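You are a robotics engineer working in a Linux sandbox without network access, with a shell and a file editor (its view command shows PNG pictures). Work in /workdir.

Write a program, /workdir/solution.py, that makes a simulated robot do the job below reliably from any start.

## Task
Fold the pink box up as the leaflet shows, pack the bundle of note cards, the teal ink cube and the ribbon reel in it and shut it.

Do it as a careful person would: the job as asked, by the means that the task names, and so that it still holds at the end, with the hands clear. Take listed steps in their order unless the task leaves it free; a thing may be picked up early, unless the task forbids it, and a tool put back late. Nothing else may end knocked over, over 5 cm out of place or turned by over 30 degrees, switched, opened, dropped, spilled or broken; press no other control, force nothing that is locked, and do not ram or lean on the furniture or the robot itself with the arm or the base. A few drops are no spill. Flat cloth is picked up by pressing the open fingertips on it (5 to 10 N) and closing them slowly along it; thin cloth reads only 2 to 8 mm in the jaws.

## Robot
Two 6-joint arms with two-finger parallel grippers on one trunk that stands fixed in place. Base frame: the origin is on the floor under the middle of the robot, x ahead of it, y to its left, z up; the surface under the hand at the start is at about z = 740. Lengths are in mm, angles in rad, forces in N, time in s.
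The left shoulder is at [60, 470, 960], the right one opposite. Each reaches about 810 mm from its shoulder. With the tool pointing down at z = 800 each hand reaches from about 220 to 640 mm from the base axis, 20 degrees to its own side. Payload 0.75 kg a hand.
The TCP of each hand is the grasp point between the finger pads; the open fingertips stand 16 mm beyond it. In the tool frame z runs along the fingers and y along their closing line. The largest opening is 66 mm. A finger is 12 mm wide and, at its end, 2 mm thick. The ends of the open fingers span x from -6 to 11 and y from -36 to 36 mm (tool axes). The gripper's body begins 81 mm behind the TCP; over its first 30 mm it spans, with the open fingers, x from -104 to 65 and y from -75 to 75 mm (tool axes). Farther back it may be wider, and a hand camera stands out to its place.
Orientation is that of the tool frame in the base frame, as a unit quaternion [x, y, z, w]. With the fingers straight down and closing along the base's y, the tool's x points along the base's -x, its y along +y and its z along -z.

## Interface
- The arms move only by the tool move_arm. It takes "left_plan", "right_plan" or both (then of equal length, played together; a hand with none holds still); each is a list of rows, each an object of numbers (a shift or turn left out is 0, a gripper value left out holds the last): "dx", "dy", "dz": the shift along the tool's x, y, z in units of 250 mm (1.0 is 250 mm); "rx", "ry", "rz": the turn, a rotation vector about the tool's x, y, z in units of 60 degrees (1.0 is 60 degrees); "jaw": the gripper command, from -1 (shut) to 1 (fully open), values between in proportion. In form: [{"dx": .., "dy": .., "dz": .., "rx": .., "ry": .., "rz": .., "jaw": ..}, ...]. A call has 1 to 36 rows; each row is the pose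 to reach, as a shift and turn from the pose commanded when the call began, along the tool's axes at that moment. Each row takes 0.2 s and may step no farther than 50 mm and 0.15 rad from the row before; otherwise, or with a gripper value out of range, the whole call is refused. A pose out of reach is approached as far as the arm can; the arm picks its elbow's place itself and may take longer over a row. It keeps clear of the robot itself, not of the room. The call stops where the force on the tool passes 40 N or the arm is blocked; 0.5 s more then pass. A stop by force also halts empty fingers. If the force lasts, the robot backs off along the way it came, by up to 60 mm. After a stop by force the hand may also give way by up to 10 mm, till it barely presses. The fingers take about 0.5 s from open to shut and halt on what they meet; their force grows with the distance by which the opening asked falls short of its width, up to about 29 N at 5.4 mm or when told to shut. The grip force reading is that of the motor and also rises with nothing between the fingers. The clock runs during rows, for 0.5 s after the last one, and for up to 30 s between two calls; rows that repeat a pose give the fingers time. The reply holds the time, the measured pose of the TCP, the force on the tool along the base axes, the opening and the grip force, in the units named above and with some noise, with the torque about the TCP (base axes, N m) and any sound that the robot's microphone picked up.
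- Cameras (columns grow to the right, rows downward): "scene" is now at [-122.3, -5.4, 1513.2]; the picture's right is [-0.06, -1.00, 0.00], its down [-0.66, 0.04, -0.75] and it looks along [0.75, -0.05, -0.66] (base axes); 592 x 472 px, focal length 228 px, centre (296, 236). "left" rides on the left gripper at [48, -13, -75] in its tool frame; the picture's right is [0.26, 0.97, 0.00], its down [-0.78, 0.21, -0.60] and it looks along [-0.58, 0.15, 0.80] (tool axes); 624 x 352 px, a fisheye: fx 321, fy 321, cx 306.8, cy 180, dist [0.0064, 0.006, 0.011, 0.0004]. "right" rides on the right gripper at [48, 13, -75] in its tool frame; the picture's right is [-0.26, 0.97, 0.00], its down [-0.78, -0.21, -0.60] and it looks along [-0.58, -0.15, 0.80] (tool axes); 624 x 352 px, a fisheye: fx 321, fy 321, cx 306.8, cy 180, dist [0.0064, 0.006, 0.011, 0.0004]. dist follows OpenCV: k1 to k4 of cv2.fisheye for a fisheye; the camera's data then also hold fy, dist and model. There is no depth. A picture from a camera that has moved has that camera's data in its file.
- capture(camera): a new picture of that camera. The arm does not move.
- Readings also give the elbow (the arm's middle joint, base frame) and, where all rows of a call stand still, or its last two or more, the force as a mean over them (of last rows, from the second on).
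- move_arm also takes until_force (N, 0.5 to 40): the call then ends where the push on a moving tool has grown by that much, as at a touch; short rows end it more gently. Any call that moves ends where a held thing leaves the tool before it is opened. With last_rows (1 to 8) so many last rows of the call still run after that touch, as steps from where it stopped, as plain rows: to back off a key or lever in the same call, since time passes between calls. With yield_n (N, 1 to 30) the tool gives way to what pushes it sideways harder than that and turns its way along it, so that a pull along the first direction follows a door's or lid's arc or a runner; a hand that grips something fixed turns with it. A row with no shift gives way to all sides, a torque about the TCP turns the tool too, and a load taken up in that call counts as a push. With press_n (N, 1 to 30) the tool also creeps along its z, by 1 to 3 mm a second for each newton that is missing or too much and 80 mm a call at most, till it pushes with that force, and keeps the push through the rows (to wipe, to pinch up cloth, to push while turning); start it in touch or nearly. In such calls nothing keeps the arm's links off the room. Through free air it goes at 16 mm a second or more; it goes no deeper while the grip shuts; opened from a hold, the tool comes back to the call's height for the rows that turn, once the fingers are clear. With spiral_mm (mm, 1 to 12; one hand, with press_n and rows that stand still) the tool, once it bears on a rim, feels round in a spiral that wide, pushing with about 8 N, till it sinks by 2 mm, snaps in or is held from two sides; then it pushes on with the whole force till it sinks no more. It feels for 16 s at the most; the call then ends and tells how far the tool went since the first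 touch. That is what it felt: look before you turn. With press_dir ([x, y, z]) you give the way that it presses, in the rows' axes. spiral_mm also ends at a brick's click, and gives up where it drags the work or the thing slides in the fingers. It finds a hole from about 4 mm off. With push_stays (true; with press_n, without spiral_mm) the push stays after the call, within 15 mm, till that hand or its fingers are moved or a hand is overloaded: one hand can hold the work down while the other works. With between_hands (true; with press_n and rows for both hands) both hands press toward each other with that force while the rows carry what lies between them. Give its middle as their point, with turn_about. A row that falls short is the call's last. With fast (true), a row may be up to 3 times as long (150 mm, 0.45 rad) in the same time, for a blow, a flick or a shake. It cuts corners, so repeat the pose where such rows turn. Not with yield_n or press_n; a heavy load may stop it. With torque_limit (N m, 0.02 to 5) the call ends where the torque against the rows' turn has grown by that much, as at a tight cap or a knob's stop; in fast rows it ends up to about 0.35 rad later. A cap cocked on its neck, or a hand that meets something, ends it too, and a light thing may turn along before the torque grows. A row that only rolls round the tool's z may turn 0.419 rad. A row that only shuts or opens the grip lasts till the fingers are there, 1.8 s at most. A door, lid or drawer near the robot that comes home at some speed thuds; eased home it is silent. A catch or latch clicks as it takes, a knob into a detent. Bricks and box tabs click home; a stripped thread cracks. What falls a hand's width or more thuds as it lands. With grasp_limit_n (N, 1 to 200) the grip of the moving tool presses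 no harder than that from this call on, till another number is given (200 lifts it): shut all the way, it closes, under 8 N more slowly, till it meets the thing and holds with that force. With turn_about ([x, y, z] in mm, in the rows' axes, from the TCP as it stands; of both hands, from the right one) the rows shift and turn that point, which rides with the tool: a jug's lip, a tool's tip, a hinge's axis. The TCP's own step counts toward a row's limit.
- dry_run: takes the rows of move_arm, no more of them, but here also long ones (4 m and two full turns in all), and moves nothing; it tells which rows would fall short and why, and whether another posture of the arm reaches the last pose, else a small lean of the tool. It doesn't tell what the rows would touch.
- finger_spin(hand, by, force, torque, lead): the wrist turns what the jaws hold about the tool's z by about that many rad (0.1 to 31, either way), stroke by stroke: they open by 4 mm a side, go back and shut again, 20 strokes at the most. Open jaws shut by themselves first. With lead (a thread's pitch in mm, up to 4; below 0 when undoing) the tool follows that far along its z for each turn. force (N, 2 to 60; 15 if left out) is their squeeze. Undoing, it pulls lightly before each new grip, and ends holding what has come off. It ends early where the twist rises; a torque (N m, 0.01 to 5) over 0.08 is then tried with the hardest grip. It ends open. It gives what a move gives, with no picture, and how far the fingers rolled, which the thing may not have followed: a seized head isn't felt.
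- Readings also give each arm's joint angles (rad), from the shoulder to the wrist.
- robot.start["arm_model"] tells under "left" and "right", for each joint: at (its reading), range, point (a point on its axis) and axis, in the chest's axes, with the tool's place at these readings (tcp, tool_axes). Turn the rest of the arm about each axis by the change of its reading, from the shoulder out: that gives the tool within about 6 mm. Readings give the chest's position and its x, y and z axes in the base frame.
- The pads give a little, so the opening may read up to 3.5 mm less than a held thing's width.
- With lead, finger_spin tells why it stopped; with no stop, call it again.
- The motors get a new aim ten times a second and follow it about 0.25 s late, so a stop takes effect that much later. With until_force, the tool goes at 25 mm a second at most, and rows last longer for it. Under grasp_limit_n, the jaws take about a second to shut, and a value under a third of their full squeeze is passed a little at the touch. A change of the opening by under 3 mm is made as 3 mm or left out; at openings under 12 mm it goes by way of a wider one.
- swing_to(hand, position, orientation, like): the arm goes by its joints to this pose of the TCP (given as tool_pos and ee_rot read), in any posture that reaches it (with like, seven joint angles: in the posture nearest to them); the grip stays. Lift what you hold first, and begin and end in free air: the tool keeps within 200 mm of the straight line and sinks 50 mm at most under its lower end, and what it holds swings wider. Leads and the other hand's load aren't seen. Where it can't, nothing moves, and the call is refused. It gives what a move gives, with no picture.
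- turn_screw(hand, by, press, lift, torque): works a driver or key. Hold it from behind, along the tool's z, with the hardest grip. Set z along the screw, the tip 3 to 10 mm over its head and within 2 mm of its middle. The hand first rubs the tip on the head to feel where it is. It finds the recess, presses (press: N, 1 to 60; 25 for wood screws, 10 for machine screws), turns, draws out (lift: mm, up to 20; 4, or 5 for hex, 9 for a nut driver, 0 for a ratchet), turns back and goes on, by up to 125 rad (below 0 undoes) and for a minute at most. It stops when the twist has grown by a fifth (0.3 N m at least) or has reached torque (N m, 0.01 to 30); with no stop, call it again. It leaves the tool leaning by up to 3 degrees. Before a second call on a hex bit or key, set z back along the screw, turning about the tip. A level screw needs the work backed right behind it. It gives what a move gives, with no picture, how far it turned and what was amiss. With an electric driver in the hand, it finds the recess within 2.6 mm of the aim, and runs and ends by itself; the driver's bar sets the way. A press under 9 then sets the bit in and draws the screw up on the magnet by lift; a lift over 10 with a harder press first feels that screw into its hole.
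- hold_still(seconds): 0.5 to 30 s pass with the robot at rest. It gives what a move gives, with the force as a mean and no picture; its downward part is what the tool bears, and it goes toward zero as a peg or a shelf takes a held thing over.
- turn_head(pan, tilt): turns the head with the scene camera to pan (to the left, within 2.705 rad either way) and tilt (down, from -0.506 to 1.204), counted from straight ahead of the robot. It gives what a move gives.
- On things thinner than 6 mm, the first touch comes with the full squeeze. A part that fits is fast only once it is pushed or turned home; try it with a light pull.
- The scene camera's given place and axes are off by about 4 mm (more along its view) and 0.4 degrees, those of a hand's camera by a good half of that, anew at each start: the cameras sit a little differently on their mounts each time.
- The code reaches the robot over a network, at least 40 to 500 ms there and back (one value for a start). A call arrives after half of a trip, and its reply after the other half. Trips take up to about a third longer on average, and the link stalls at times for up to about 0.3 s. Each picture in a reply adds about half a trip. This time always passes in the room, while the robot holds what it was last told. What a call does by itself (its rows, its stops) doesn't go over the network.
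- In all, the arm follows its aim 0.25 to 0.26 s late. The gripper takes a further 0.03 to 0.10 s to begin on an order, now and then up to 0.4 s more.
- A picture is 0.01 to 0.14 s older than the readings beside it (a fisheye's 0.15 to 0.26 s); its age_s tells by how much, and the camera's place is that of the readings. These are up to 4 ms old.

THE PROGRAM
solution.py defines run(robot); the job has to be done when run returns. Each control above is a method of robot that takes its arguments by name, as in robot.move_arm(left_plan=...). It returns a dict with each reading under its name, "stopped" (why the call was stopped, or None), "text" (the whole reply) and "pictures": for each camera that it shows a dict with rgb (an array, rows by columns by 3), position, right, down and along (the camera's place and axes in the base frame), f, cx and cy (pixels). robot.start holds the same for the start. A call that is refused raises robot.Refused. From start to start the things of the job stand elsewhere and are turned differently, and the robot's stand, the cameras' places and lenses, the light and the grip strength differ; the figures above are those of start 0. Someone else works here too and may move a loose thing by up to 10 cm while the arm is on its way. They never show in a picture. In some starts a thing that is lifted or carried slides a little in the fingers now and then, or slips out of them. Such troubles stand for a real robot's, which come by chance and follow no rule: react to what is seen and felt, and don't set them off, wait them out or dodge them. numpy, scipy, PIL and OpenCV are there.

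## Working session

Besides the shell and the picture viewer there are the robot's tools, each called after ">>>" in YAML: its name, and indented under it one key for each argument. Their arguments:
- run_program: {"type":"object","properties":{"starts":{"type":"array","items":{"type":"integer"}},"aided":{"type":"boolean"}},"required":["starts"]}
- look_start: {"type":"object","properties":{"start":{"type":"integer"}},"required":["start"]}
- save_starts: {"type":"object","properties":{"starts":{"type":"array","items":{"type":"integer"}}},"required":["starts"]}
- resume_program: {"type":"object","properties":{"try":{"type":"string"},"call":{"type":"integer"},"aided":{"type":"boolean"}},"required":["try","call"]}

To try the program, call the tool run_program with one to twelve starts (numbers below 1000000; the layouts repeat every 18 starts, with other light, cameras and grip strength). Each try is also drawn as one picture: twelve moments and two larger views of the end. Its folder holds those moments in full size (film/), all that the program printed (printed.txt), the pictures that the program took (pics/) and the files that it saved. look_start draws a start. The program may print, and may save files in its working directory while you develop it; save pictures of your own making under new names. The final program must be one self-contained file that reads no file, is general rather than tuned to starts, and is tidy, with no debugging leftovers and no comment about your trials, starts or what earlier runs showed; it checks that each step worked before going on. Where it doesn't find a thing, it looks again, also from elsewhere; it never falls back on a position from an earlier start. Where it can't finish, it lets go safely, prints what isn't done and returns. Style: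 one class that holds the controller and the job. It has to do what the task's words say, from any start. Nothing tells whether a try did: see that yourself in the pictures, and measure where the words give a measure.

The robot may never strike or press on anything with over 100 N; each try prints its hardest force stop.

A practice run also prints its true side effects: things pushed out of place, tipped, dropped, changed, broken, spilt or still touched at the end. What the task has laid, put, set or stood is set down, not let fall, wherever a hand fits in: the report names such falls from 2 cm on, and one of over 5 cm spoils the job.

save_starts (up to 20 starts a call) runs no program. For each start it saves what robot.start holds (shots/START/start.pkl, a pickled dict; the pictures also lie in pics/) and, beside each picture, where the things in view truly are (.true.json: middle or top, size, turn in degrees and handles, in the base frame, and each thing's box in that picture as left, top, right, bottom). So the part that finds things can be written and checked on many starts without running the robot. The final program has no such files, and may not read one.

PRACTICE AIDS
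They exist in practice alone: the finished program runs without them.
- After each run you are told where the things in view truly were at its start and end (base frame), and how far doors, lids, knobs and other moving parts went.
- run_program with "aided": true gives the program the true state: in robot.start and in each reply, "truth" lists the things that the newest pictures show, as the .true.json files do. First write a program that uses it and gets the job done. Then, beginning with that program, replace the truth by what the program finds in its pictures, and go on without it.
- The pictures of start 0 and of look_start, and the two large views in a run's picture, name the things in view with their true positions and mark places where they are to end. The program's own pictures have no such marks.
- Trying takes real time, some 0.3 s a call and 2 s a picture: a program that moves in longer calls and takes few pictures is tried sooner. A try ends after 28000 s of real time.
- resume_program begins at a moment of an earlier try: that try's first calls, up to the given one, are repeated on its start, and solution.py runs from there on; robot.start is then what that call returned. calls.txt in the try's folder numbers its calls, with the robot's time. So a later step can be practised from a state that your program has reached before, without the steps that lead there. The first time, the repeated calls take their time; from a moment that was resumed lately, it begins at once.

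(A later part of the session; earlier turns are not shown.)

```bash
cd /workdir; sed -n 850,1270p dev/packer.py
```

```text
    def side(self, su):
        """Lifts a side and bends it far over, so that it springs back to upright."""
        crease = 'side', su
        if su > 0:
            hand, spot, edge, axes, v, lean = RIGHT, (-25, 62, tool(-28, 20, 150)), 35, tool(24, -8, -103), -18, 14
        else:
            hand, spot, edge, axes, v, lean = LEFT, (30, 25, tool(22, -20, -60)), 60, tool(-32, 12, -105), 68, -35

        def leg(angle):
            c, s = cos_sin(angle)
            if angle < 90:
                return (su * (91.5 + 53.5 * c + 1.5 * s), v, max(4, 53.5 * s - 14)), None, None, (-su * 3, 0, 0)
            return (su * (91.5 + 41 * c + 1.5 * s), v, 1.5 + 41 * s - 1.5 * c), None, None, (-su * 5 * s, 0, 5 * c)

        # At the near side the hand needs room between the card and the robot's stand.
        self.settle(np.add(self.first_place, (4 if su < 0 else 0, 0)))
        self.hold(OTHER[hand], *spot)
        if self.angle(crease) < 26:
            self.lift(hand, crease, (su * 145, edge), (-su, 0), 53.5,
                      [(axes, ((0, 2, 13), (20, 2.5, 12), (44, 2.5, 9))),
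                       (axes, ((0, 3, 8), (40, 4, 7), (66, 4, 2)))], 26)
        axes = tool(lean, -su * 6, -90)
        self.outer(hand, axes, (su, 0, 0))
        for top in (156, 161, 166):
            rest = min(self.angle(crease), 70)
            self.travel(hand, (su * 152, v, leg(rest)[0][2]), axes, OPEN)
            self.expect(crease, 86)
            self.go(hand, *map(leg, range(int(rest), 137, 10)), step=6)
            for angle in range(141, top + 1, 5):
                self.go(hand, leg(angle), step=6)
            self.wait(6)
            u, _, z = self.tip(hand)
            rest = spring_back(np.degrees(np.arctan2(z - CARD / 2, su * u - 91.5)) + 1)
            self.go(hand, ((su * 70, v, 50), None, None, FREE), ((su * 100, v, 62),), ((su * 110, v, 85),))
            for sv in (1, -1):
                self.assume(('ear', su, sv), -10, 4)
            self.look(hand)
            if abs(self.angle(crease) - rest) < 15:
                self.assume(crease, rest, 1.5)
            if self.angle(crease) > 84.5:
                return
        if self.angle(crease) < 78:
            raise Trouble('the side does not stay up')

    def ear(self, su, sv):
        """Pinches an ear and twists it far inward, so that it springs back to square."""
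        crease = 'ear', su, sv

        def pose(swing):
            lean = 20 * (sv > 0) * np.clip(1 - swing / 75, 0, 1)
            tip = on_panel(crease, (su * 115.5, sv * 116, 0), {('side', su): 88, crease: swing})
            return tip, turn('y', su * 2) @ turn('z', su * sv * swing) @ tool(lean, 0, -90 * su * sv)

        self.settle(self.first_place)
        self.hold(LEFT, *((0, 115, tool(-28, 10, 90)) if sv < 0 else
                          (-50, 150, tool(-25, 20, 140)) if su > 0 else (70, 180, tool(-33, 0, 90))))
        rest = self.angle(crease)
        tip, axes = pose(rest)
        self.travel(RIGHT, tip + 60 * UP, axes, 40)
        self.look(RIGHT)
        self.go(RIGHT, pose(rest), step=10)
        self.grip(RIGHT, CARD, 8)
        self.expect(crease, rest)
        self.check_grip(RIGHT, 'ear')
        self.go(RIGHT, *map(pose, np.linspace(rest + 10, 150, 11)))
        self.check_grip(RIGHT, 'ear')
        self.wait(6)
        self.go(RIGHT, *map(pose, (130, 110, 90)))
        self.unsure.clear()
        self.assume(crease, 88, 3)
        self.grip(RIGHT, 24)
        self.rise(RIGHT, 90)

    def front(self):
        """Lifts the front wall with the inner wall."""
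        if self.angle('front') < 30:
            self.settle(self.first_place)
            self.hold(RIGHT, 0, -10, tool(22, 0, -90), 20)
            for crease in ('rim', 'inner'):
                self.assume(crease, 0, 2)
            self.lift(LEFT, 'front', (-10, 194), (0, -1), 112.4,
                      [(tool(-22, 10), ((0, 1, 8), (13, 4, 7), (24, 5, 6))),
                       (tool(-32, 10), ((0, 9, 3), (30, 15, 2), (85, 20, 2)))], 30)

    def roll(self):
        """Pushes the front wall up, rolls the inner wall over the ears and clicks its tabs into the floor."""
        u = -35

        def arc(angle, centre, radius):
            c, s = cos_sin(angle)
            return u, centre[0] + radius * c + 3 * s, centre[1] + radius * s - 2 * c

        if self.clicks >= 2:
            return
        self.settle(SECOND_PLACE)
        self.hold(RIGHT, 20, -25, tool(22, -8, -90), 20)
        axes = tool(-18, 20)
        self.outer(LEFT, axes, (0, -1, 0))
        rest = self.angle('front')
        self.travel(LEFT, np.add(arc(rest, (81.6, 1.5), 100), (0, 20, 0)), axes, 58, over=130)
        self.look(LEFT)
        self.unsure |= {'front', 'rim', 'inner'}
        self.go(LEFT, *[(arc(angle, (81.6, 1.5), 100), None, None, (0, -2, 0))
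                        for angle in np.linspace(rest, 90, 5)], step=8)
        self.go(LEFT, *[(arc(angle, (80, 56), 40), tool(-3, 20), None, (0, -2, -1))
                        for angle in (105, 120, 135, 150)], step=6)
        self.go(LEFT, *[((u, v, z), None, gap, (0, 1, -3))
                        for v, z, gap in ((46, 70, 52), (50, 60, 46), (52, 52, 40), (53, 44, 35))], step=4)
        self.go(LEFT, ((u, 51, 32),), ((u, 51, 20),), ((u, 52, 10),), step=4)
        self.go(LEFT, *[((u, v, z), tool(lean, 20), gap, -UP) for v, z, gap, lean in
                        ((56, 10, 30, -2), (61, 11, 24, 0), (66, 12, 18, 2), (70, 13, 14, 3))], step=4)
        self.finger[LEFT] = 0
        for lean in (6, 8, 10):
            self.grip(LEFT, 9, 20)
            self.go(LEFT, ((u, 78.5, 15), tool(3, 20), None, -.1 * UP), step=4)
            self.grip(LEFT, 9, 8)
            for z, force in ((13, 5), (9, 10), (6, 15)):
                self.go(LEFT, ((u, 79.5, z), tool(lean, 20), None, -force * UP), step=2)
            self.press(LEFT, FREE)
            if self.clicks >= 2:
                break
        self.grip(LEFT, 24)
        for hand in HANDS:
            self.rise(hand, 80)
        if self.clicks < 2:
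            raise Trouble('the tabs have not clicked home')
        self.unsure.clear()
        for crease, angle in (('front', 90), ('rim', 82), ('inner', 98), (('side', 1), 89), (('side', -1), 89)):
            self.assume(crease, angle, 1.5)
        self.look(LEFT)

    def clamp(self):
        """The left hand holds the tray by its front wall."""
        if not self.squeeze[LEFT]:
            self.settle(SECOND_PLACE, 18)
            self.park(RIGHT)
            self.take_wall(LEFT, (-35, 78, 35), tool(0, 20), 9)
            self.tip_tray(0)

    def tip_tray(self, angle):
        tilt = turn('x', -angle)
        self.go(LEFT, ((-35, 83, 0) + tilt @ (0, -5, 35), tilt @ tool(0, 20), None, -4 * UP), step=3)

    def swing_up(self):
        """The right hand's fingers, from under the lid's end, take the lid and the back wall up."""
        _, v, z = self.tip(RIGHT)
        radius, start = np.hypot(v + 95, z - 25), np.degrees(np.arctan2(z - 25, -v - 95))
        self.go(RIGHT, *[((0, -95, 25) + turn('x', -start - (84 - start) * t) @ (0, (radius - 152) * slid - radius, 0),
                          tool(50)) for t, slid in zip(np.linspace(.1, 1, 8), np.linspace(0, 1, 8))], step=12)

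    def back(self):
        """Tips the tray, so that the right hand gets under the lid, and folds the back wall up against the ears."""
        if self.angle('back') > 28:
            return
        self.clamp()
        self.outer(RIGHT, tool(55), (0, 1, 0))
        self.travel(RIGHT, (0, -365, 38), tool(55), 0, over=max(80, self.over_lid()))
        self.look()
        self.unsure |= {'back', 'lid'}
        self.tip_tray(16)
        self.shove(RIGHT, ((0, -315, 38),), ((0, -299, 38),), step=10)
        self.tip_tray(0)
        self.swing_up()
        self.go(RIGHT, ((0, -110, 60),), ((0, -108, 42),), step=12)
        self.expect('back', 40)
        self.expect('lid', 3)
        self.loosen(3, 'flap')
        self.shove(RIGHT, ((0, -86, 42), None, None, (0, 2, 0)))
        self.wait(5)
        self.go(RIGHT, ((0, -200, 42), None, None, FREE), ((0, -330, 70),), ((0, -345, 200),), step=15)
        self.look()
        if self.angle('back') < 28:
            raise Trouble('the back wall has not come up')

    def twist(self, crease, grasp, swings, rest):
        """The right hand pinches a panel of the lid, bends it through swings and lets it go at rest."""
        def pose(swing, out=0, roll=None):
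            tip, axes = grasp(swing)
            return tip - out * axes[:, 2], axes @ turn('z', way_round if roll is None else roll)

        self.clamp()
        self.finger[RIGHT] = 0
        start = self.angle(crease)
        way_round = max((0, 180), key=lambda roll: self.room(RIGHT, [
            pose(start, 130, roll), *[pose(swing, 0, roll) for swing in np.linspace(start, swings[-1], 10)]]))
        self.travel(RIGHT, *pose(start, 55), 40, over=self.over_lid())
        self.loosen(4, 'back', 'lid')
        self.look(RIGHT)
        self.go(RIGHT, pose(start, 40), pose(start), step=10)
        self.grip(RIGHT, CARD, 16)
        self.expect(crease, rest)
        self.check_grip(RIGHT, 'card')
        for begin, end in zip((start, *swings), swings):
            self.go(RIGHT, *map(pose, np.linspace(begin, end, 2 + int(abs(end - begin) / 12))[1:]))
        self.check_grip(RIGHT, 'card')
        self.wait(6)
        self.go(RIGHT, *map(pose, np.linspace(swings[-1], rest, 5)[1:]))
        self.grip(RIGHT, 30)
        self.go(RIGHT, pose(rest, 90))
        self.loosen(8, 'back', 'lid')
        self.look(RIGHT)
        if self.angle(crease) < rest - 15:
            raise Trouble('the crease has not taken')

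    def wing(self, su):
        def grasp(swing):
            rotation, shift = fold({**self.angles(), ('wing', su): swing})['wing', su]
            c, s = cos_sin(np.interp(swing, (70, 140), (0, 25)))
            z, y = rotation @ (-su * s, c, 0), -su * rotation[:, 2]
            return rotation @ (su * 122, -254, 0) + shift, np.array([np.cross(y, z), y, z]).T

        self.twist(('wing', su), grasp, (90, 130, 157), 90)

    def flap(self):
        def grasp(swing):
            back, lid = self.angle('back'), self.angle('lid')
            share = np.interp(swing, (0, 105), (1, 28 / (back + lid)))
            rotation, shift = fold({'back': back * share, 'lid': lid * share, 'flap': swing})['flap']
            y, z = rotation[:, 2], rotation[:, 1]
            return rotation @ (0, -311, 0) + shift, np.array([np.cross(y, z), y, z]).T

        self.twist('flap', grasp, (105,), 58)
        self.let_go()

    # ------------------------------------------------------------------ packing

    def seek(self, name, in_box):
        """Looks for one of the goods in the box or outside it; None if it is not seen there."""
        for hand in HANDS:
            self.park(hand)
        self.look()
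        for cam in self.lookouts(LEFT):
            found = self.spot(name, cam, (0, 0) if in_box else None)
            if found and inside(found[0]) == in_box:
                return found
        return None

    def grasp_for(self, name, middle, heading):
        """A point from which the left hand sees a thing, and its axes: it leans along the thing, never across it."""
        period = {CARDS: 180, CUBE: 90, REEL: 15}[name]
        headings = sorted(heading + np.arange(-180, 181, period), key=lambda angle: abs(angle + 20))
        for lean, angle in itertools.product((21, 28, 35, 42, 50), headings):
            view, axes = (*middle, 0) + turn('z', angle) @ (-50, 0, 85), turn('z', angle) @ tool(0, lean)
            if all(self.posture(LEFT, tip, axes) is not None for tip in (view, (*middle, -5), (*middle, 110))):
                return view, axes
        raise Trouble(f'the {name} is out of reach')

    def pack(self, name):
        """Takes one of the goods and sets it down on the floor of the box."""
        width, _, place = GOODS[name]
        self.settle(SECOND_PLACE, 18)
        if name in self.taken and self.seek(name, in_box=True):
            return
        found = self.seek(name, in_box=False)
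        if not found:
            raise Trouble(f'the {name} is not to be seen')
        middle, heading = found
        for _ in range(4):
            self.travel(LEFT, *self.grasp_for(name, middle, heading), OPEN)
            found = self.spot(name, self.picture(LEFT), middle)
            if not found:
                raise Trouble(f'the {name} is gone')
            moved, (middle, heading) = np.linalg.norm(found[0] - middle), found
            if moved < 15:
                break
        self.go(LEFT, ((*middle, 40), self.grasp_for(name, middle, heading)[1]), step=15, dwell=2)
        ground = self.feel(LEFT, *middle, BOARD, force=3)
        if ground > BOARD + 10:
            raise Trouble(f'a finger has come down on the {name}')
        self.go(LEFT, ((*middle, ground + 2), None, None, FREE))
        below = self.tip(LEFT)[2] - ground
        self.grip(LEFT, width, 18)
        self.check_grip(LEFT, name, 10)
        self.taken.add(name)
        self.travel(LEFT, (*place, WALL + 20), self.stretch(LEFT, place, tool(-21, 0, -90)), over=WALL + 20)
        self.check_grip(LEFT, name, 10)
        self.feel(LEFT, *place, CARD + below, force=3)
        self.press(LEFT, FREE)
        self.grip(LEFT, min(self.opening(LEFT) + 9, OPEN))
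        self.rise(LEFT, 90)
        if not self.seek(name, in_box=True):
            raise Trouble(f'the {name} is not in the box')

    # ------------------------------------------------------------------ shutting

    def raise_lid(self):
        """The left hand is a stop for the tray. The right one stands the back wall up and tilts the lid over."""
        def on_lid(angle):
            return (0, -83, 55) + turn('x', -angle) @ (0, 0, 50)

        self.park(RIGHT)
        self.finger[LEFT] = 0
        self.travel(LEFT, (0, 100, 45), tool(-45, 0, 90), OPEN)
        self.look(LEFT)
        self.go(LEFT, ((0, 87, 45),), step=5)
        self.outer(RIGHT, tool(50), (0, 1, 0))
        _, v, z = self.place('lid', (0, -288.5))
        self.travel(RIGHT, (0, v - 27, z - 32), tool(50), 0, over=self.over_lid())
        self.unsure |= {'back', 'lid'}
        if v < -130:
            self.go(RIGHT, ((0, v + 12, z - 38),), step=12)
            self.swing_up()
        self.go(RIGHT, ((0, -108, 108), None, OPEN), step=12)
        self.shove(RIGHT, *[(on_lid(angle),) for angle in (0, 14, 28, 41)], (on_lid(52), tool(48)), step=4)
        self.wait(6)

    def tuck(self):
        """The left hand brings the lid down by its flap and guides that in behind the front wall."""
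        def on_flap(lid, flap):
            return on_panel('flap', (0, -320, -1.5), {'back': 88, 'lid': lid, 'flap': flap})

        axes = tool(-13, 18)
        self.go(LEFT, ((0, 130, 70),), step=10)
        self.travel(LEFT, (0, 130, 200), axes, OPEN, over=130)
        self.assume('back', 88, 2)
        self.assume('lid', 48)
        self.unsure.clear()
        try:
            self.look(LEFT)
        finally:
            self.unsure |= {'back', 'lid'}
        if self.angle('back') < 80 or self.angle('lid') < 30:
            raise Trouble('the lid does not lean over the tray')
        self.outer(LEFT, axes, (0, 1, 0))
        course = (46, 58), (54, 61), (61, 68), (65, 82), (67, 95), (68, 108)
        try:
            self.go(LEFT, (on_flap(min(38, self.angle('lid') - 8), 58),))
            self.shove(LEFT, *[(on_flap(*angles),) for angles in course], ((0, 63, 72),), ((0, 64, 61),))
            self.go(LEFT, ((0, 71, 61),), ((0, 80, 63),), step=4)
            # The right hand takes the lid over before the left one leaves, or it would spring up again.
            for z, force in ((68, 0), (61, 3), (57, 6), (55, 8)):
                self.go(RIGHT, ((0, -44, z), None, None, -force * UP), step=4)
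            if self.tip(RIGHT)[2] > WALL + 8:
                raise Trouble('the flap has not gone in')
        finally:
            self.go(LEFT, ((0, 84, self.tip(LEFT)[2] + 10),), ((0, 100, 190),), step=12)

    def shut(self):
        if self.angle('back') + self.angle('lid') < 155:
            self.settle(SECOND_PLACE, 18)
            self.loosen(3, 'back', 'lid')
            self.assume('flap', 57, 3)
            self.raise_lid()
            self.tuck()
        self.finger[LEFT] = 0
        self.travel(LEFT, (0, 50, 130), tool(-25, 15), 0, over=140)
        self.shove(LEFT, *[((0, 50, WALL + z),) for z in (25, 12, 4)])
        for force in (2, 6, 10, 14):
            self.go(LEFT, ((0, 50, WALL + 1), None, None, -force * UP), step=2)
            if self.tip(LEFT)[2] < WALL + 2:
                break
        self.rise(RIGHT, 130)
        self.wait(8)
        self.expect('back', 88)
        self.expect('lid', 92)
        self.assume('flap', 88, 3)
        self.survey()
        if self.angle('back') + self.angle('lid') < 174:
            raise Trouble('the lid is not down')

    # ------------------------------------------------------------------ the job

    def let_go(self):
        """Sets down what a hand still carries, opens the fingers and takes both hands up."""
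        for hand in HANDS:
            try:
                if self.squeeze[hand] and self.opening(hand) > 15:
                    u, v, z = self.tip(hand)
                    for aim in np.arange(z - 6, -6, -6):
                        self.go(hand, ((u, v, aim), None, None, -3 * UP), step=3)
                        if self.tip(hand)[2] > aim + 4:
                            break
                self.grip(hand, min(self.opening(hand) + 15, OPEN))
                self.rise(hand, 110)
            except (Trouble, self.robot.Refused) as trouble:
                print(f'letting go: {trouble}')

    def run(self):
        steps = [('find the box', self.find), ('measure the arms', self.calibrate),
                 *[('fold up a side', self.side, su) for su in (1, -1)],
                 *[('turn in an ear', self.ear, su, sv) for sv in (-1, 1) for su in (1, -1)],
                 ('lift the front wall', self.front), ('roll in the inner wall', self.roll),
                 ('lift the back wall', self.back), *[('fold in a wing', self.wing, su) for su in (1, -1)],
                 ('fold in the flap', self.flap), *[(f'pack the {name}', self.pack, name) for name in GOODS],
                 ('shut the lid', self.shut)]
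        for index, (title, step, *details) in enumerate(steps):
            if not self.attempt(title, step, details):
                print('Not done:', ', '.join(dict.fromkeys(title for title, *_ in steps[index:])))
                return
        print('The box is folded, packed and shut.')

    def attempt(self, title, step, details):
        for again in range(TRIES):
            try:
                if again:
                    self.survey()
                step(*details)
                return True
            except (Trouble, self.robot.Refused) as trouble:
                print(f'{title}: {trouble}')
                self.let_go()
        return False


def run(robot):
    Packer(robot).run()
```

```bash
cd /workdir; ls runs/103_start301 runs/103_start301/film; ls runs/103_start301/pics | tail -50; cat runs/103_start165/printed.txt; sed -n 1,200p dev/aid.py
```

```text
runs/103_start301:
calls.txt
film
film.png
pics
printed.txt
solution.py

runs/103_start301/film:
00_0s.png
01_77s.png
02_188s.png
03_318s.png
04_433s.png
05_605s.png
06_785s.png
07_841s.png
08_926s.png
09_969s.png
10_1060s.png
11_1118s.png
373_scene.json
373_scene.png
378_scene.json
378_scene.png
379_left.json
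379_left.png
390_scene.json
390_scene.png
392_scene.json
392_scene.png
397_scene.json
397_scene.png
398_left.json
398_left.png
409_scene.json
409_scene.png
411_scene.json
411_scene.png
412_right.json
412_right.png
420_scene.json
420_scene.png
422_scene.json
422_scene.png
427_scene.json
427_scene.png
428_left.json
428_left.png
439_scene.json
439_scene.png
441_scene.json
441_scene.png
446_scene.json
446_scene.png
447_left.json
447_left.png
458_scene.json
458_scene.png
460_scene.json
460_scene.png
461_right.json
461_right.png
469_scene.json
469_scene.png
471_scene.json
471_scene.png
476_scene.json
476_scene.png
477_left.json
477_left.png
fold up a side: stopped in row 5 (right hand): the force on the tool passed its limit at 40 N (the readings are from after the stop); the commanded pose is now the measured one
roll in the inner wall: stopped in row 6 (left hand): the force on the tool passed its limit at 40 N (the readings are from after the stop); the commanded pose is now the measured one
roll in the inner wall: stopped in row 9 (left hand): the force on the tool passed its limit at 45 N (the readings are from after the stop); the commanded pose is now the measured one
roll in the inner wall: stopped in row 8 (left hand): the force on the tool passed its limit at 40 N (the readings are from after the stop); the commanded pose is now the measured one
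roll in the inner wall: stopped in row 6 (left hand): the force on the tool passed its limit at 40 N (the readings are from after the stop); the commanded pose is now the measured one
roll in the inner wall: stopped in row 6 (left hand): the force on the tool passed its limit at 40 N (the readings are from after the stop); the commanded pose is now the measured one
Not done: roll in the inner wall, lift the back wall, fold in a wing, fold in the flap, pack the bundle of note cards, pack the teal ink cube, pack the ribbon reel, shut the lid
"""Development harness: logs every move and look against the truth; can keep marks to resume from."""
import pickle,sys,traceback,os,time
from packer import *
import packer, lib
np.set_printoptions(precision=1,suppress=True,linewidth=200)
SHORT=dict(ls=('side',1),rs=('side',-1),lfe=('ear',1,1),rfe=('ear',-1,1),lbe=('ear',1,-1),rbe=('ear',-1,-1),fw='front',wt='rim',iw='inner',bw='back',l='lid',lf='flap',llw=('wing',1),rlw=('wing',-1))
FAKE=[]
I=lambda a:' '.join(f'{x:.0f}' for x in a)
class Tap:
    def __init__(s,robot):
        s.r=robot; s.start=dict(robot.start); s.n=0; s.ang={}; s.things={}; s.Refused=robot.Refused; s.note(robot.start); s.f=open('/dev/null' if FAKE else 'log.txt','w'); s.fresh=set()
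        if 'arm_model' not in s.start: s.start['arm_model']=pickle.load(open('/workdir/shots/0/start.pkl','rb'))['arm_model']
    def say(s,*a): print(s.n,*a,file=s.f,flush=True)
    def note(s,o):
        if 'truth' in o:
            T=lib.truth(o); s.things.update(T); s.ang.update({''.join(w[0] for w in k.split()):v['now'] for k,v in T.items() if 'now' in v})
            if 'lid' in T and 'back wall' not in T and 'pink box' in T:
                b=T['pink box']; p=(np.array(T['lid']['centre'])-(*b['centre'][:2],740))@turn('z',b['yaw']-180); a=np.radians(np.arange(0,100,.5)); l=np.radians(s.ang['l'])
                s.ang['bw']=np.degrees(a[np.hypot(-81.6-53.2*np.cos(a)-76.85*np.cos(a+l)-p[1],1.5+53.2*np.sin(a)+76.85*np.sin(a+l)-p[2]).argmin()])
    def __getattr__(s,name):
        def call(**k):
            o=getattr(s.r,name)(**k); s.n+=1; s.note(o)
            if name!='capture':
                for l in o['text'].split('\n'):
                    if not l.startswith(('left_','right_','chest','head','t:','right joints','left joints','stops so')): s.say('!!',l[:170])
            return o
        return call
def where():
    st=[x for x in traceback.extract_stack() if x.filename.endswith('packer.py') and x.name not in('run','attempt','go','move','press','play','<listcomp>')]
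    return '>'.join(x.name for x in st[:-1])+f'>{st[-1].name}:{st[-1].lineno}' if st else ''
class Aided(Packer):
    KEEP='state cover unsure command gap finger push lead aim reading squeeze first_place clicks taken'.split()
    def __init__(s,robot,skip=0,stop=99,cheat=False):
        super().__init__(Tap(robot)); s.told={}; s.skip=skip; s.stop=stop; s.index=-1; s.cheat=cheat; s.looks=[]; s.cams=[]
    def truth(s):
        b=s.robot.things.get('pink box')
        return b and np.array([*b['centre'][:2],np.radians(b['yaw']%360-180)])
    def tell(s,tag,*hs):
        b=s.robot.things.get('pink box'); B=s.box_frame()[1]; new={k:v for k,v in s.robot.ang.items() if abs(v-s.told.get(k,0))>1.4}; s.told.update(new)
        s.robot.say(tag,*[f"| {h[0]} {I(s.tip(h))} e {I(s.tip(h)-s.tip_pose(h,s.aim[h],s.gap[h])[0])} F {I(s.reading[h+'_wrist_force']@B)} g{s.opening(h):.1f}" for h in hs],'|',b and f"{I(b['centre'][:2])} {b['yaw']%360-180:.0f}"+f" t{b['tilt']}"*(b['tilt']>0),' '.join(f'{k}={v:.0f}' for k,v in new.items()))
    def move(s,step=20,dwell=1,**routes):
        try: super().move(step,dwell,**routes)
        finally: s.tell(where(),*routes)
    def wait(s,t): super().wait(t); s.tell(where()+' wait')
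    def grip(s,h,*a): super().grip(h,*a); s.tell(where()+' grip',h)
    def picture(s,name):
        cam=super().picture(name); s.cams.append({k:v for k,v in cam.items() if k in('name','q','position','right','down','along','f','fy','cx','cy','dist','model','rgb')}); s.fits=getattr(s,'fits',''); return cam
    def fit(s,cam,**k):
        ok=super().fit(cam,**k); s.fits+=f" {cam['name'][0]}{'' if ok else '!'}{s.shown[4]}/{s.shown[2].sum()}"; return ok
    def errors(s):
        if s.truth() is None: return ''
        A=s.angles(); e=(s.state[BOX]-s.truth())*(1,1,57.3)
        return f"err {e} "+' '.join(f"{k}={A[n]:.0f}/{s.robot.ang[k]:.0f}" for k,n in SHORT.items() if k in s.robot.ang and abs(A[n]-s.robot.ang[k])>3.5)
    def look(s,*hs):
        s.cams=[]; s.fits=''; before=(s.state.copy(),s.cover.copy(),set(s.unsure))
        try: super().look(*hs)
        finally:
            s.robot.say(where(),'LOOK',s.fits,s.errors())
            pickle.dump(dict(cams=s.cams,before=before,after=s.state,ang=dict(s.robot.ang),box=s.truth(),where=where()),open(f'look_{s.robot.n:03d}.pkl','wb'))
    def survey(s):
        s.fits=''
        try: super().survey()
        finally: s.robot.say(where(),'SURVEY',s.fits,s.errors())
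    def land(s,h,u,v,height=0,force=5):
        a=s.state.copy(); z=super().land(h,u,v,height,force); s.robot.say(f'LAND {s.clearance(h,a)-height:.1f}'); return z
    def spot(s,name,cam,near=None):
        r=super().spot(name,cam,near); o,B=s.box_frame(); t=s.robot.things.get(name)
        s.robot.say('SPOT',name,cam['name'],f'{s.info:.2f}',r and f'{r[0]} {r[1]}',t and f"true {((t['centre']-o)@B)} {(t['yaw']-s.state[2]*57.3)%180-90:.0f} t{t['tilt']}"); return r
    def attempt(s,title,step,details):
        s.index+=1
        if s.index<s.skip: return True
        if s.index>=s.stop: return False
        d={k:getattr(s,k) for k in s.KEEP}; d['reading']={k:v for k,v in s.reading.items() if k!='pictures'}
        if not FAKE: pickle.dump((d,s.robot.n,s.robot.ang,s.robot.things),open(f'mark_{s.index}.pkl','wb'))
        s.robot.say('=== STEP',s.index,title,details); ok=super().attempt(title,step,details)
        s.robot.say('--- END',s.index,ok,f"t={s.reading['t']:.0f} sum={s.angle('back')+s.angle('lid'):.0f}",' '.join(f'{k}={v:.0f}' for k,v in s.robot.ang.items() if abs(v)>2)); return ok
    def let_go(s):
        if sys.exc_info()[1]: s.robot.say('TROUBLE',sys.exc_info()[1])
        super().let_go()
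    def load(s,run,index):
        d,s.robot.n,s.robot.ang,s.robot.things=pickle.load(open(f'/workdir/runs/{run}/mark_{index}.pkl','rb')); s.skip=index
        for k,v in d.items(): setattr(s,k,v)
        s.robot.note(s.robot.start); return s
```

View /workdir/runs/103_start301/film.png

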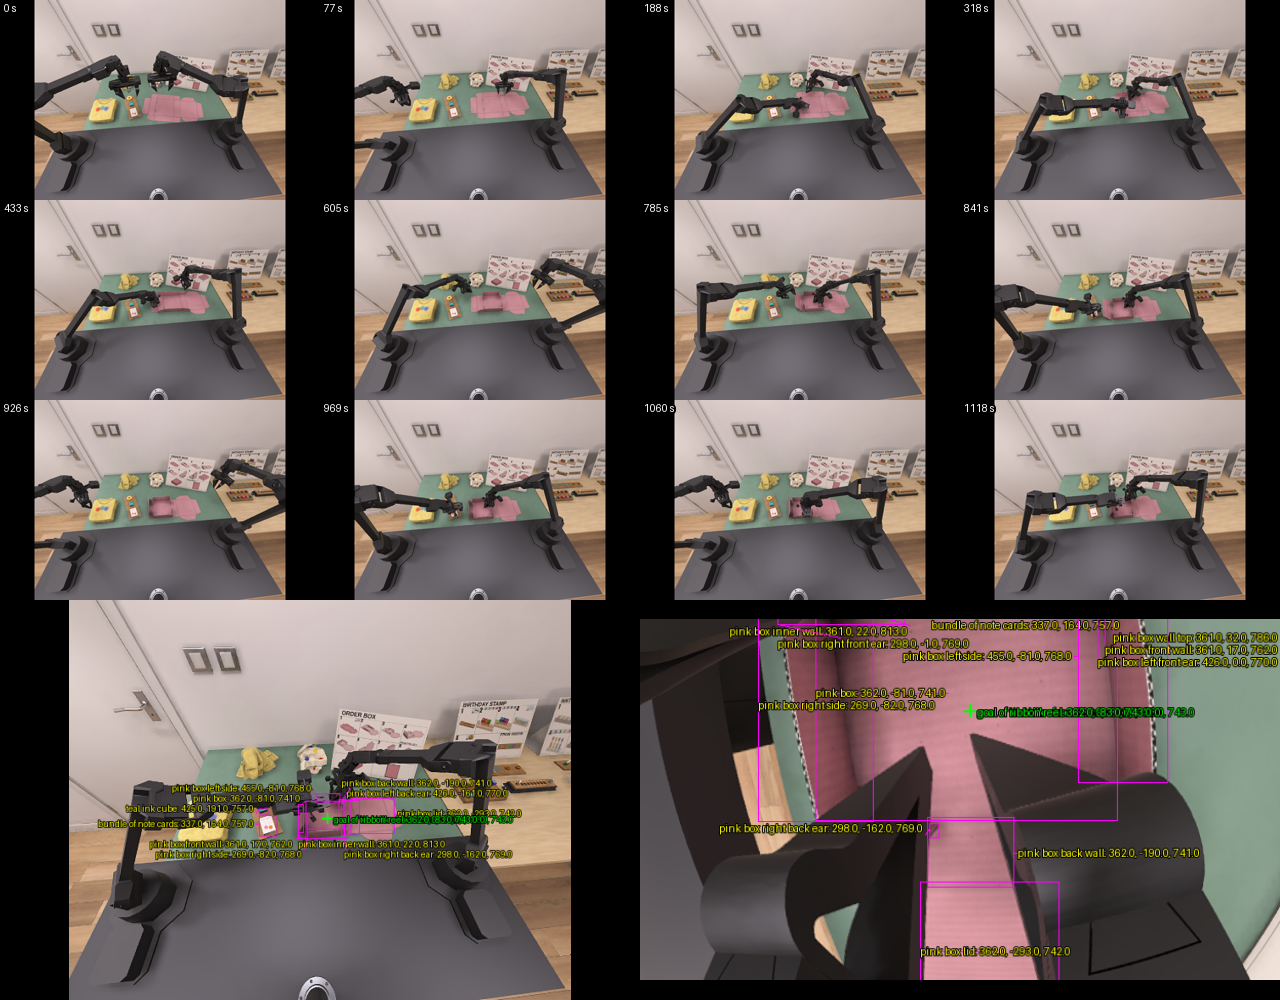

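```bash
cd /workdir; printf "import sys; sys.path.insert(0,'/workdir/dev')\nfrom aid import *\ndef run(robot):\n    Aided(robot,stop=10).run()\n" > solution.py; cat solution.py
```

```text
import sys; sys.path.insert(0,'/workdir/dev')
from aid import *
def run(robot):
    Aided(robot,stop=10).run()
```

>>> run_program:
  starts: [301,165,302]
  aided: true

```text
start 301: the program ran to its end; ended at 874 s after 365 calls; force stops 0; side effects: none; picture: runs/104_start301/film.png
truly, at the start (base frame, mm): pink box middle [381.0, -105.0, 741.0], turned 169.0 degrees; bundle of note cards middle [337.0, 164.0, 757.0], turned 107.0 degrees; pink box inside top [381.0, -107.0, 743.0], turned 169.0 degrees; teal ink cube middle [425.0, 191.0, 757.0], turned 107.0 degrees; ribbon reel middle [498.0, 214.0, 757.0], turned 107.0 degrees; pink box right side middle [265.0, -83.0, 741.0], turned to 0.0 degrees (shut 90.0, open 0.0); pink box right front ear middle [286.0, 23.0, 741.0], turned to -0.0 degrees (shut 90.0, open 0.0); pink box right back ear middle [245.0, -188.0, 741.0], turned to 0.0 degrees (shut 90.0, open 0.0); pink box front wall middle [402.0, 1.0, 741.0], turned to -0.0 degrees (shut 90.0, open 0.0); pink box wall top middle [408.0, 30.0, 741.0], turned to -0.0 degrees (shut 90.0, open 0.0); pink box back wall middle [360.0, -212.0, 741.0], turned to -0.0 degrees (shut 90.0, open 0.0); order board middle [412.0, 187.0, 744.0], turned 107.0 degrees; pink box inner wall middle [414.0, 59.0, 741.0], turned to -0.0 degrees (shut 90.0, open 0.0); pink box left side middle [497.0, -128.0, 741.0], turned to 0.0 degrees (shut 90.0, open 0.0); pink box right lid wing middle [234.0, -295.0, 741.0], turned to 0.0 degrees (shut 90.0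, open 0.0); pink box left front ear middle [518.0, -23.0, 741.0], turned to -0.0 degrees (shut 90.0, open 0.0)
truly, at the end (base frame, mm): pink box middle [352.0, -78.0, 741.0], turned 179.0 degrees; bundle of note cards middle [337.0, 164.0, 757.0], turned 107.0 degrees; pink box inside top [352.0, -80.0, 743.0], turned 179.0 degrees; teal ink cube middle [425.0, 191.0, 757.0], turned 107.0 degrees; ribbon reel middle [498.0, 214.0, 757.0], turned 107.0 degrees; pink box wall top middle [353.0, 0.0, 795.0], turned to 79.7 degrees (shut 90.0, open 0.0); pink box right front ear middle [290.0, 1.0, 768.0], turned to 89.6 degrees (shut 90.0, open 0.0); pink box inner wall middle [353.0, -4.0, 770.0], turned to 99.4 degrees (shut 90.0, open 0.0); pink box front wall middle [353.0, 4.0, 768.0], turned to 89.6 degrees (shut 90.0, open 0.0); pink box left back ear middle [414.0, -159.0, 769.0], turned to 85.9 degrees (shut 90.0, open 0.0); pink box left side middle [444.0, -79.0, 768.0], turned to 88.8 degrees (shut 90.0, open 0.0); pink box right side middle [260.0, -77.0, 768.0], turned to 89.6 degrees (shut 90.0, open 0.0); pink box right back ear middle [288.0, -158.0, 768.0], turned to 85.6 degrees (shut 90.0, open 0.0); pink box left front ear middle [416.0, -1.0, 769.0], turned to 89.6 degrees (shut 90.0, open 0.0); pink box back wall middle [350.0, -186.0, 741.0], turned to 0.0 degrees (shut 90.0, open 0.0); pink box lid middle [349.0, -289.0, 741.0], turned to -0.0 degrees (shut 90.0, open 0.0)
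truly, parts that move: pink box right side turns from 90 (shut) to 0 (open) degrees: 0 at the start, 0 to 147 on the way, 89.6 at the end; pink box right front ear turns from 90 (shut) to 0 (open) degrees: -0 at the start, -28.1 to 147 on the way, 89.6 at the end; pink box right back ear turns from 90 (shut) to 0 (open) degrees: 0 at the start, -28.1 to 145.8 on the way, 85.6 at the end; pink box front wall turns from 90 (shut) to 0 (open) degrees: -0 at the start, -1.4 to 90.6 on the way, 89.6 at the end; pink box wall top turns from 90 (shut) to 0 (open) degrees: -0 at the start, -0.3 to 97.1 on the way, 79.7 at the end; pink box back wall turns from 90 (shut) to 0 (open) degrees: -0 at the start, -1 to 0.6 on the way, 0 at the end; pink box inner wall turns from 90 (shut) to 0 (open) degrees: -0 at the start, -1.5 to 109.6 on the way, 99.4 at the end; pink box left side turns from 90 (shut) to 0 (open) degrees: 0 at the start, 0 to 144 on the way, 88.8 at the end
Not done: lift the back wall, fold in a wing, fold in the flap, pack the bundle of note cards, pack the teal ink cube, pack the ribbon reel, shut the lid

start 165: the program ran to its end; ended at 861 s after 382 calls; force stops 0; side effects: none; picture: runs/104_start165/film.png
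truly, at the start (base frame, mm): pink box middle [428.0, -132.0, 741.0], turned -168.0 degrees; bundle of note cards middle [440.0, 149.0, 757.0], turned 70.0 degrees; pink box inside top [429.0, -134.0, 743.0], turned -168.0 degrees; teal ink cube middle [527.0, 118.0, 757.0], turned 70.0 degrees; ribbon reel middle [598.0, 92.0, 757.0], turned 70.0 degrees; pink box right side middle [313.0, -157.0, 741.0], turned to 0.0 degrees (shut 90.0, open 0.0); pink box back wall middle [451.0, -238.0, 741.0], turned to -0.0 degrees (shut 90.0, open 0.0); pink box right back ear middle [336.0, -262.0, 741.0], turned to 0.0 degrees (shut 90.0, open 0.0); pink box front wall middle [405.0, -26.0, 741.0], turned to -0.0 degrees (shut 90.0, open 0.0); pink box right front ear middle [290.0, -52.0, 741.0], turned to -0.0 degrees (shut 90.0, open 0.0); pink box wall top middle [399.0, 3.0, 741.0], turned to -0.0 degrees (shut 90.0, open 0.0); pink box left side middle [544.0, -107.0, 741.0], turned to 0.0 degrees (shut 90.0, open 0.0); pink box inner wall middle [393.0, 32.0, 741.0], turned to -0.0 degrees (shut 90.0, open 0.0); pink box left back ear middle [566.0, -212.0, 741.0], turned to 0.0 degrees (shut 90.0, open 0.0); pink box left front ear middle [521.0, -2.0, 741.0], turned to -0.0 degrees (shut 90.0, open 0.0); pink box lid middle [473.0, -339.0, 741.0], turned to 0.0 degrees (shut 90.0, open 0.0)
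truly, at the end (base frame, mm): pink box middle [352.0, -86.0, 741.0], turned 178.0 degrees; bundle of note cards middle [440.0, 149.0, 757.0], turned 70.0 degrees; pink box inside top [352.0, -88.0, 743.0], turned 178.0 degrees; teal ink cube middle [527.0, 118.0, 757.0], turned 70.0 degrees; ribbon reel middle [598.0, 92.0, 757.0], turned 70.0 degrees; pink box wall top middle [354.0, -8.0, 795.0], turned to 80.2 degrees (shut 90.0, open 0.0); pink box right front ear middle [291.0, -6.0, 769.0], turned to 89.6 degrees (shut 90.0, open 0.0); pink box inner wall middle [354.0, -11.0, 770.0], turned to 98.9 degrees (shut 90.0, open 0.0); pink box front wall middle [354.0, -4.0, 768.0], turned to 89.5 degrees (shut 90.0, open 0.0); pink box left back ear middle [412.0, -168.0, 769.0], turned to 86.5 degrees (shut 90.0, open 0.0); pink box left side middle [444.0, -89.0, 768.0], turned to 88.8 degrees (shut 90.0, open 0.0); pink box right side middle [260.0, -83.0, 768.0], turned to 88.8 degrees (shut 90.0, open 0.0); pink box right back ear middle [286.0, -164.0, 769.0], turned to 85.8 degrees (shut 90.0, open 0.0); pink box back wall middle [348.0, -194.0, 742.0], turned to 0.0 degrees (shut 90.0, open 0.0); pink box left front ear middle [417.0, -10.0, 769.0], turned to 89.6 degrees (shut 90.0, open 0.0); pink box lid middle [345.0, -297.0, 742.0], turned to -0.0 degrees (shut 90.0, open 0.0)
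truly, parts that move: pink box right side turns from 90 (shut) to 0 (open) degrees: 0 at the start, 0 to 146.7 on the way, 88.8 at the end; pink box back wall turns from 90 (shut) to 0 (open) degrees: -0 at the start, -0.6 to 0.6 on the way, 0 at the end; pink box right back ear turns from 90 (shut) to 0 (open) degrees: 0 at the start, -27.9 to 146.4 on the way, 85.8 at the end; pink box front wall turns from 90 (shut) to 0 (open) degrees: -0 at the start, -2.2 to 90.8 on the way, 89.5 at the end; pink box right front ear turns from 90 (shut) to 0 (open) degrees: -0 at the start, -27.9 to 145.9 on the way, 89.6 at the end; pink box wall top turns from 90 (shut) to 0 (open) degrees: -0 at the start, -0.6 to 97.1 on the way, 80.2 at the end; pink box left side turns from 90 (shut) to 0 (open) degrees: 0 at the start, 0 to 143.8 on the way, 88.8 at the end; pink box inner wall turns from 90 (shut) to 0 (open) degrees: -0 at the start, -1.6 to 109.1 on the way, 98.9 at the end
Not done: lift the back wall, fold in a wing, fold in the flap, pack the bundle of note cards, pack the teal ink cube, pack the ribbon reel, shut the lid

start 302: the program ran to its end; ended at 921 s after 371 calls; force stops 0; side effects: none; picture: runs/104_start302/film.png
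truly, at the start (base frame, mm): pink box middle [453.0, -196.0, 741.0], turned -169.0 degrees; bundle of note cards middle [479.0, 143.0, 757.0], turned -88.0 degrees; pink box inside top [453.0, -198.0, 743.0], turned -169.0 degrees; teal ink cube middle [387.0, 140.0, 757.0], turned -88.0 degrees; ribbon reel middle [311.0, 137.0, 757.0], turned -88.0 degrees; order board middle [401.0, 140.0, 744.0], turned -88.0 degrees; folded yellow t-shirt middle [381.0, 361.0, 792.0], turned -90.0 degrees; pink box inner wall middle [420.0, -32.0, 741.0], turned to -0.0 degrees (shut 90.0, open 0.0); folded yellow t-shirt middle [387.0, 355.0, 771.0], turned -89.0 degrees; pink box right front ear middle [316.0, -114.0, 741.0], turned to -0.0 degrees (shut 90.0, open 0.0); pink box wall top middle [425.0, -61.0, 741.0], turned to -0.0 degrees (shut 90.0, open 0.0); pink box right side middle [337.0, -220.0, 741.0], turned to 0.0 degrees (shut 90.0, open 0.0); folded yellow t-shirt middle [390.0, 359.0, 750.0], turned -91.0 degrees; pink box front wall middle [431.0, -90.0, 741.0], turned to -0.0 degrees (shut 90.0, open 0.0); pink box right back ear middle [358.0, -325.0, 741.0], turned to 0.0 degrees (shut 90.0, open 0.0); pink box left front ear middle [547.0, -68.0, 741.0], turned to -0.0 degrees (shut 90.0, open 0.0)
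truly, at the end (base frame, mm): pink box middle [351.0, -86.0, 741.0], turned 180.0 degrees; bundle of note cards middle [479.0, 143.0, 757.0], turned -88.0 degrees; pink box inside top [351.0, -88.0, 743.0], turned 180.0 degrees; teal ink cube middle [387.0, 140.0, 757.0], turned -88.0 degrees; ribbon reel middle [311.0, 137.0, 757.0], turned -88.0 degrees; pink box wall top middle [351.0, -8.0, 795.0], turned to 79.1 degrees (shut 90.0, open 0.0); pink box right front ear middle [289.0, -7.0, 768.0], turned to 89.6 degrees (shut 90.0, open 0.0); pink box inner wall middle [351.0, -11.0, 770.0], turned to 100.0 degrees (shut 90.0, open 0.0); pink box front wall middle [351.0, -4.0, 768.0], turned to 89.6 degrees (shut 90.0, open 0.0); pink box left back ear middle [413.0, -166.0, 769.0], turned to 86.9 degrees (shut 90.0, open 0.0); pink box left side middle [443.0, -87.0, 768.0], turned to 88.8 degrees (shut 90.0, open 0.0); pink box right back ear middle [287.0, -166.0, 768.0], turned to 86.5 degrees (shut 90.0, open 0.0); pink box right side middle [259.0, -85.0, 768.0], turned to 89.1 degrees (shut 90.0, open 0.0); pink box back wall middle [350.0, -194.0, 742.0], turned to 0.0 degrees (shut 90.0, open 0.0); pink box left front ear middle [414.0, -8.0, 769.0], turned to 89.6 degrees (shut 90.0, open 0.0); order board middle [401.0, 140.0, 744.0], turned -88.0 degrees
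truly, parts that move: pink box inner wall turns from 90 (shut) to 0 (open) degrees: -0 at the start, -1.5 to 110.1 on the way, 100 at the end; pink box right front ear turns from 90 (shut) to 0 (open) degrees: -0 at the start, -27.9 to 148.5 on the way, 89.6 at the end; pink box wall top turns from 90 (shut) to 0 (open) degrees: -0 at the start, -0.7 to 97.1 on the way, 79.1 at the end; pink box right side turns from 90 (shut) to 0 (open) degrees: 0 at the start, 0 to 146.4 on the way, 89.1 at the end; pink box front wall turns from 90 (shut) to 0 (open) degrees: -0 at the start, -2.1 to 90.6 on the way, 89.6 at the end; pink box right back ear turns from 90 (shut) to 0 (open) degrees: 0 at the start, -27.9 to 147.2 on the way, 86.5 at the end; pink box left front ear turns from 90 (shut) to 0 (open) degrees: -0 at the start, -17.6 to 145.7 on the way, 89.6 at the end; pink box back wall turns from 90 (shut) to 0 (open) degrees: -0 at the start, -0.4 to 0.5 on the way, 0 at the end
Not done: lift the back wall, fold in a wing, fold in the flap, pack the bundle of note cards, pack the teal ink cube, pack the ribbon reel, shut the lid
```

```bash
cd /workdir; grep -v '#D$' dev/packer.py > solution.py; sed -n 325,395p runs/103_start301/calls.txt | tr '\n' ';'; echo; ls runs/103_start301/pics/*.png | tail -42 | xargs -n1 basename | tr '\n' ' '; echo; sed -n '/STEP 9/,$p' runs/104_start301/log.txt
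```

```text
325 785.3 s capture;326 785.6 s capture;327 790.7 s move_arm;328 794.2 s move_arm;329 798.2 s move_arm;330 802.7 s move_arm;331 802.9 s capture;332 803.1 s capture;333 806.1 s move_arm;334 808.9 s move_arm;335 812.8 s move_arm;336 814.1 s move_arm;337 816.0 s move_arm;338 817.7 s move_arm;339 822.8 s move_arm;340 822.9 s capture;341 829.0 s move_arm;342 829.1 s capture;343 831.4 s move_arm;344 833.3 s move_arm;345 835.2 s move_arm;346 841.2 s move_arm;347 841.3 s capture;348 841.6 s capture;349 846.6 s move_arm;350 849.5 s move_arm;351 852.8 s move_arm;352 854.6 s move_arm;353 855.9 s move_arm;354 857.8 s move_arm;355 859.1 s move_arm;356 861.6 s move_arm;357 867.6 s move_arm;358 873.1 s move_arm;359 873.3 s capture;360 880.2 s move_arm;361 880.4 s capture;362 883.0 s move_arm;363 884.9 s move_arm;364 886.8 s move_arm;365 892.7 s move_arm;366 892.9 s capture;367 893.1 s capture;368 897.9 s move_arm;369 900.8 s move_arm;370 904.6 s move_arm;371 907.0 s move_arm;372 908.2 s move_arm;373 910.1 s move_arm;374 911.4 s move_arm;375 913.9 s move_arm;376 919.8 s move_arm;377 925.5 s move_arm;378 925.6 s capture;379 932.0 s move_arm;380 932.1 s capture;381 932.4 s capture;382 936.2 s move_arm;383 938.8 s move_arm;384 940.5 s move_arm;385 941.7 s move_arm;386 943.6 s move_arm;387 945.3 s move_arm;388 950.4 s move_arm;389 950.6 s capture;390 956.7 s move_arm;391 956.9 s capture;392 959.1 s move_arm;393 961.0 s move_arm;394 962.9 s move_arm;395 968.9 s move_arm;
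276_scene.png 282_scene.png 283_right.png 295_scene.png 300_scene.png 301_left.png 314_scene.png 315_left.png 328_scene.png 329_left.png 342_scene.png 343_left.png 356_scene.png 357_left.png 362_scene.png 363_right.png 371_scene.png 373_scene.png 378_scene.png 379_left.png 390_scene.png 392_scene.png 397_scene.png 398_left.png 409_scene.png 411_scene.png 412_right.png 420_scene.png 422_scene.png 427_scene.png 428_left.png 439_scene.png 441_scene.png 446_scene.png 447_left.png 458_scene.png 460_scene.png 461_right.png 469_scene.png 471_scene.png 476_scene.png 477_left.png 
326 === STEP 9 roll in the inner wall []
327 roll>settle>park>travel:474 | l -146 580 212 e -2 -0 2 F -4 1 -4 g65.9 | 422 -179 -2 
328 roll>settle>park>travel>rise:460 | r -1 -17 107 e 0 -4 -3 F -3 -3 -2 g0.0 | 422 -179 -2 
329 roll>settle>park>travel:474 | r -45 -299 222 e 3 -2 2 F 8 -1 4 g0.0 | 422 -179 -2 
330 roll>settle>slide>take_wall>travel:474 | r -92 -11 77 e 1 -1 -3 F 1 -1 -5 g36.0 | 422 -179 -2 
332 roll>settle>slide>take_wall:797 LOOK  s236/239 r58/66 err [-1.9 -6.2 -0.6] fw=46/42 wt=0/7
333 roll>settle>slide>take_wall>shove:435 | r -93 -10 28 e -0 -0 2 F 2 3 -2 g36.0 | 422 -179 -2 
334 roll>settle>slide>take_wall:799 grip | r -93 -10 28 e 0 0 2 F 3 3 0 g2.2 | 422 -179 -2 
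335 roll>settle>slide:790 | r -166 86 28 e 1 -0 2 F -0 -3 0 g2.2 | 352 -79 0 rs=86
336 roll>settle>slide:791 grip | r -166 86 28 e 1 0 2 F -1 -2 0 g24.5 | 351 -78 0 
337 roll>settle>slide>rise:460 | r -168 86 79 e -2 0 -1 F -3 -7 -3 g24.5 | 351 -78 0 
338 roll>settle>survey>park>travel>rise:460 | r -94 -10 110 e 0 0 -0 F 2 0 -0 g24.5 | 351 -78 0 
339 roll>settle>survey>park>travel:474 | r 11 -398 220 e 1 0 -0 F -2 -1 -1 g24.5 | 351 -78 0 
340 roll>settle:748 SURVEY  s271/281 err [-1.1 -6.  -0.5] fw=46/42 wt=0/7
341 roll>hold>travel:474 | r 18 -27 77 e -2 -2 -3 F 6 5 -3 g0.0 | 351 -78 0 
342 roll>hold:807 LOOK  s227/230 err [-1.  -6.  -0.6] fw=46/42 wt=0/7
343 roll>hold>land>feel:488 | r 17 -26 14 e -3 -1 1 F -7 -7 -1 g0.0 | 351 -78 0 
344 roll>hold>land>feel:491 | r 17 -24 5 e -3 1 2 F -11 -11 15 g0.0 | 353 -78 0 
344 LAND 0.3
345 roll>hold:808 | r 16 -25 5 e -4 0 -0 F 9 9 7 g0.0 | 353 -79 0 
346 roll>travel:474 | l -36 174 68 e -1 1 -4 F 1 -2 -1 g58.0 | 352 -79 0 
348 >roll:951 LOOK  s222/224 l!7/32 err [-1.5 -5.2 -0.6] fw=46/41 wt=0/7
349 >roll:953 | l -34 83 102 e 1 -1 0 F -7 14 1 g57.6 | 353 -80 0 rfe=89 fw=84 wt=11 iw=4 ls=84 lfe=89
350 >roll:955 | l -33 45 82 e 2 -2 4 F -5 15 5 g58.0 | 352 -80 0 rfe=92 fw=91 wt=43 iw=13 lfe=94
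351 >roll:957 | l -34 50 52 e 1 -3 8 F -7 16 12 g36.4 | 352 -81 0 rs=90 rfe=90 fw=83 wt=92 iw=15 ls=90 lfe=90
352 >roll:959 | l -35 52 11 e -0 -0 1 F 3 -7 6 g35.6 | 352 -81 0 fw=89 wt=97 iw=60
353 >roll:960 | l -35 65 13 e -0 -5 -0 F -5 13 2 g15.8 | 352 -80 0 t1 wt=74 iw=97
354 >roll:964 grip | l -35 75 13 e -0 -2 -1 F -7 18 3 g8.6 | 353 -81 0 fw=90 wt=71 iw=110 ls=88
355 >roll:965 | l -36 77 13 e -1 -2 -2 F 9 -24 -10 g8.6 | 352 -80 0 
356 >roll:966 grip | l -36 77 13 e -1 -1 -2 F 8 -25 -10 g9.0 | 352 -79 0 
357 >roll:968 | l -36 78 12 e -1 -2 -1 F -5 14 4 g9.4 | 352 -79 -1 wt=75 iw=106
358 >roll:968 | l -36 78 12 e -1 -2 3 F -0 2 12 g9.4 | 352 -79 -1 wt=76 iw=104
359 !! heard: click, click
359 >roll:968 | l -36 78 6 e -1 -1 0 F -2 5 13 g9.7 | 352 -79 -1 wt=80 iw=100
360 >roll:969 | l -36 78 7 e -1 -2 1 F 1 -4 -1 g9.4 | 352 -79 -1 t1 
361 >roll:972 grip | l -35 78 8 e -0 -1 2 F -5 12 0 g23.8 | 352 -79 -1 
362 roll>rise:460 | l -34 75 77 e 1 -3 -3 F 4 -8 0 g23.8 | 352 -79 -1 
363 roll>rise:460 | r 14 -26 83 e -0 1 3 F 1 1 1 g0.0 | 352 -78 -1 
365 >roll:980 LOOK  s209/211 l41/42 err [ 0.3 -5.6 -0.9] 
365 --- END 9 True t=874 sum=0 rs=90 rfe=90 rbe=86 fw=90 wt=80 iw=99 ls=89 lfe=90 lbe=86
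```

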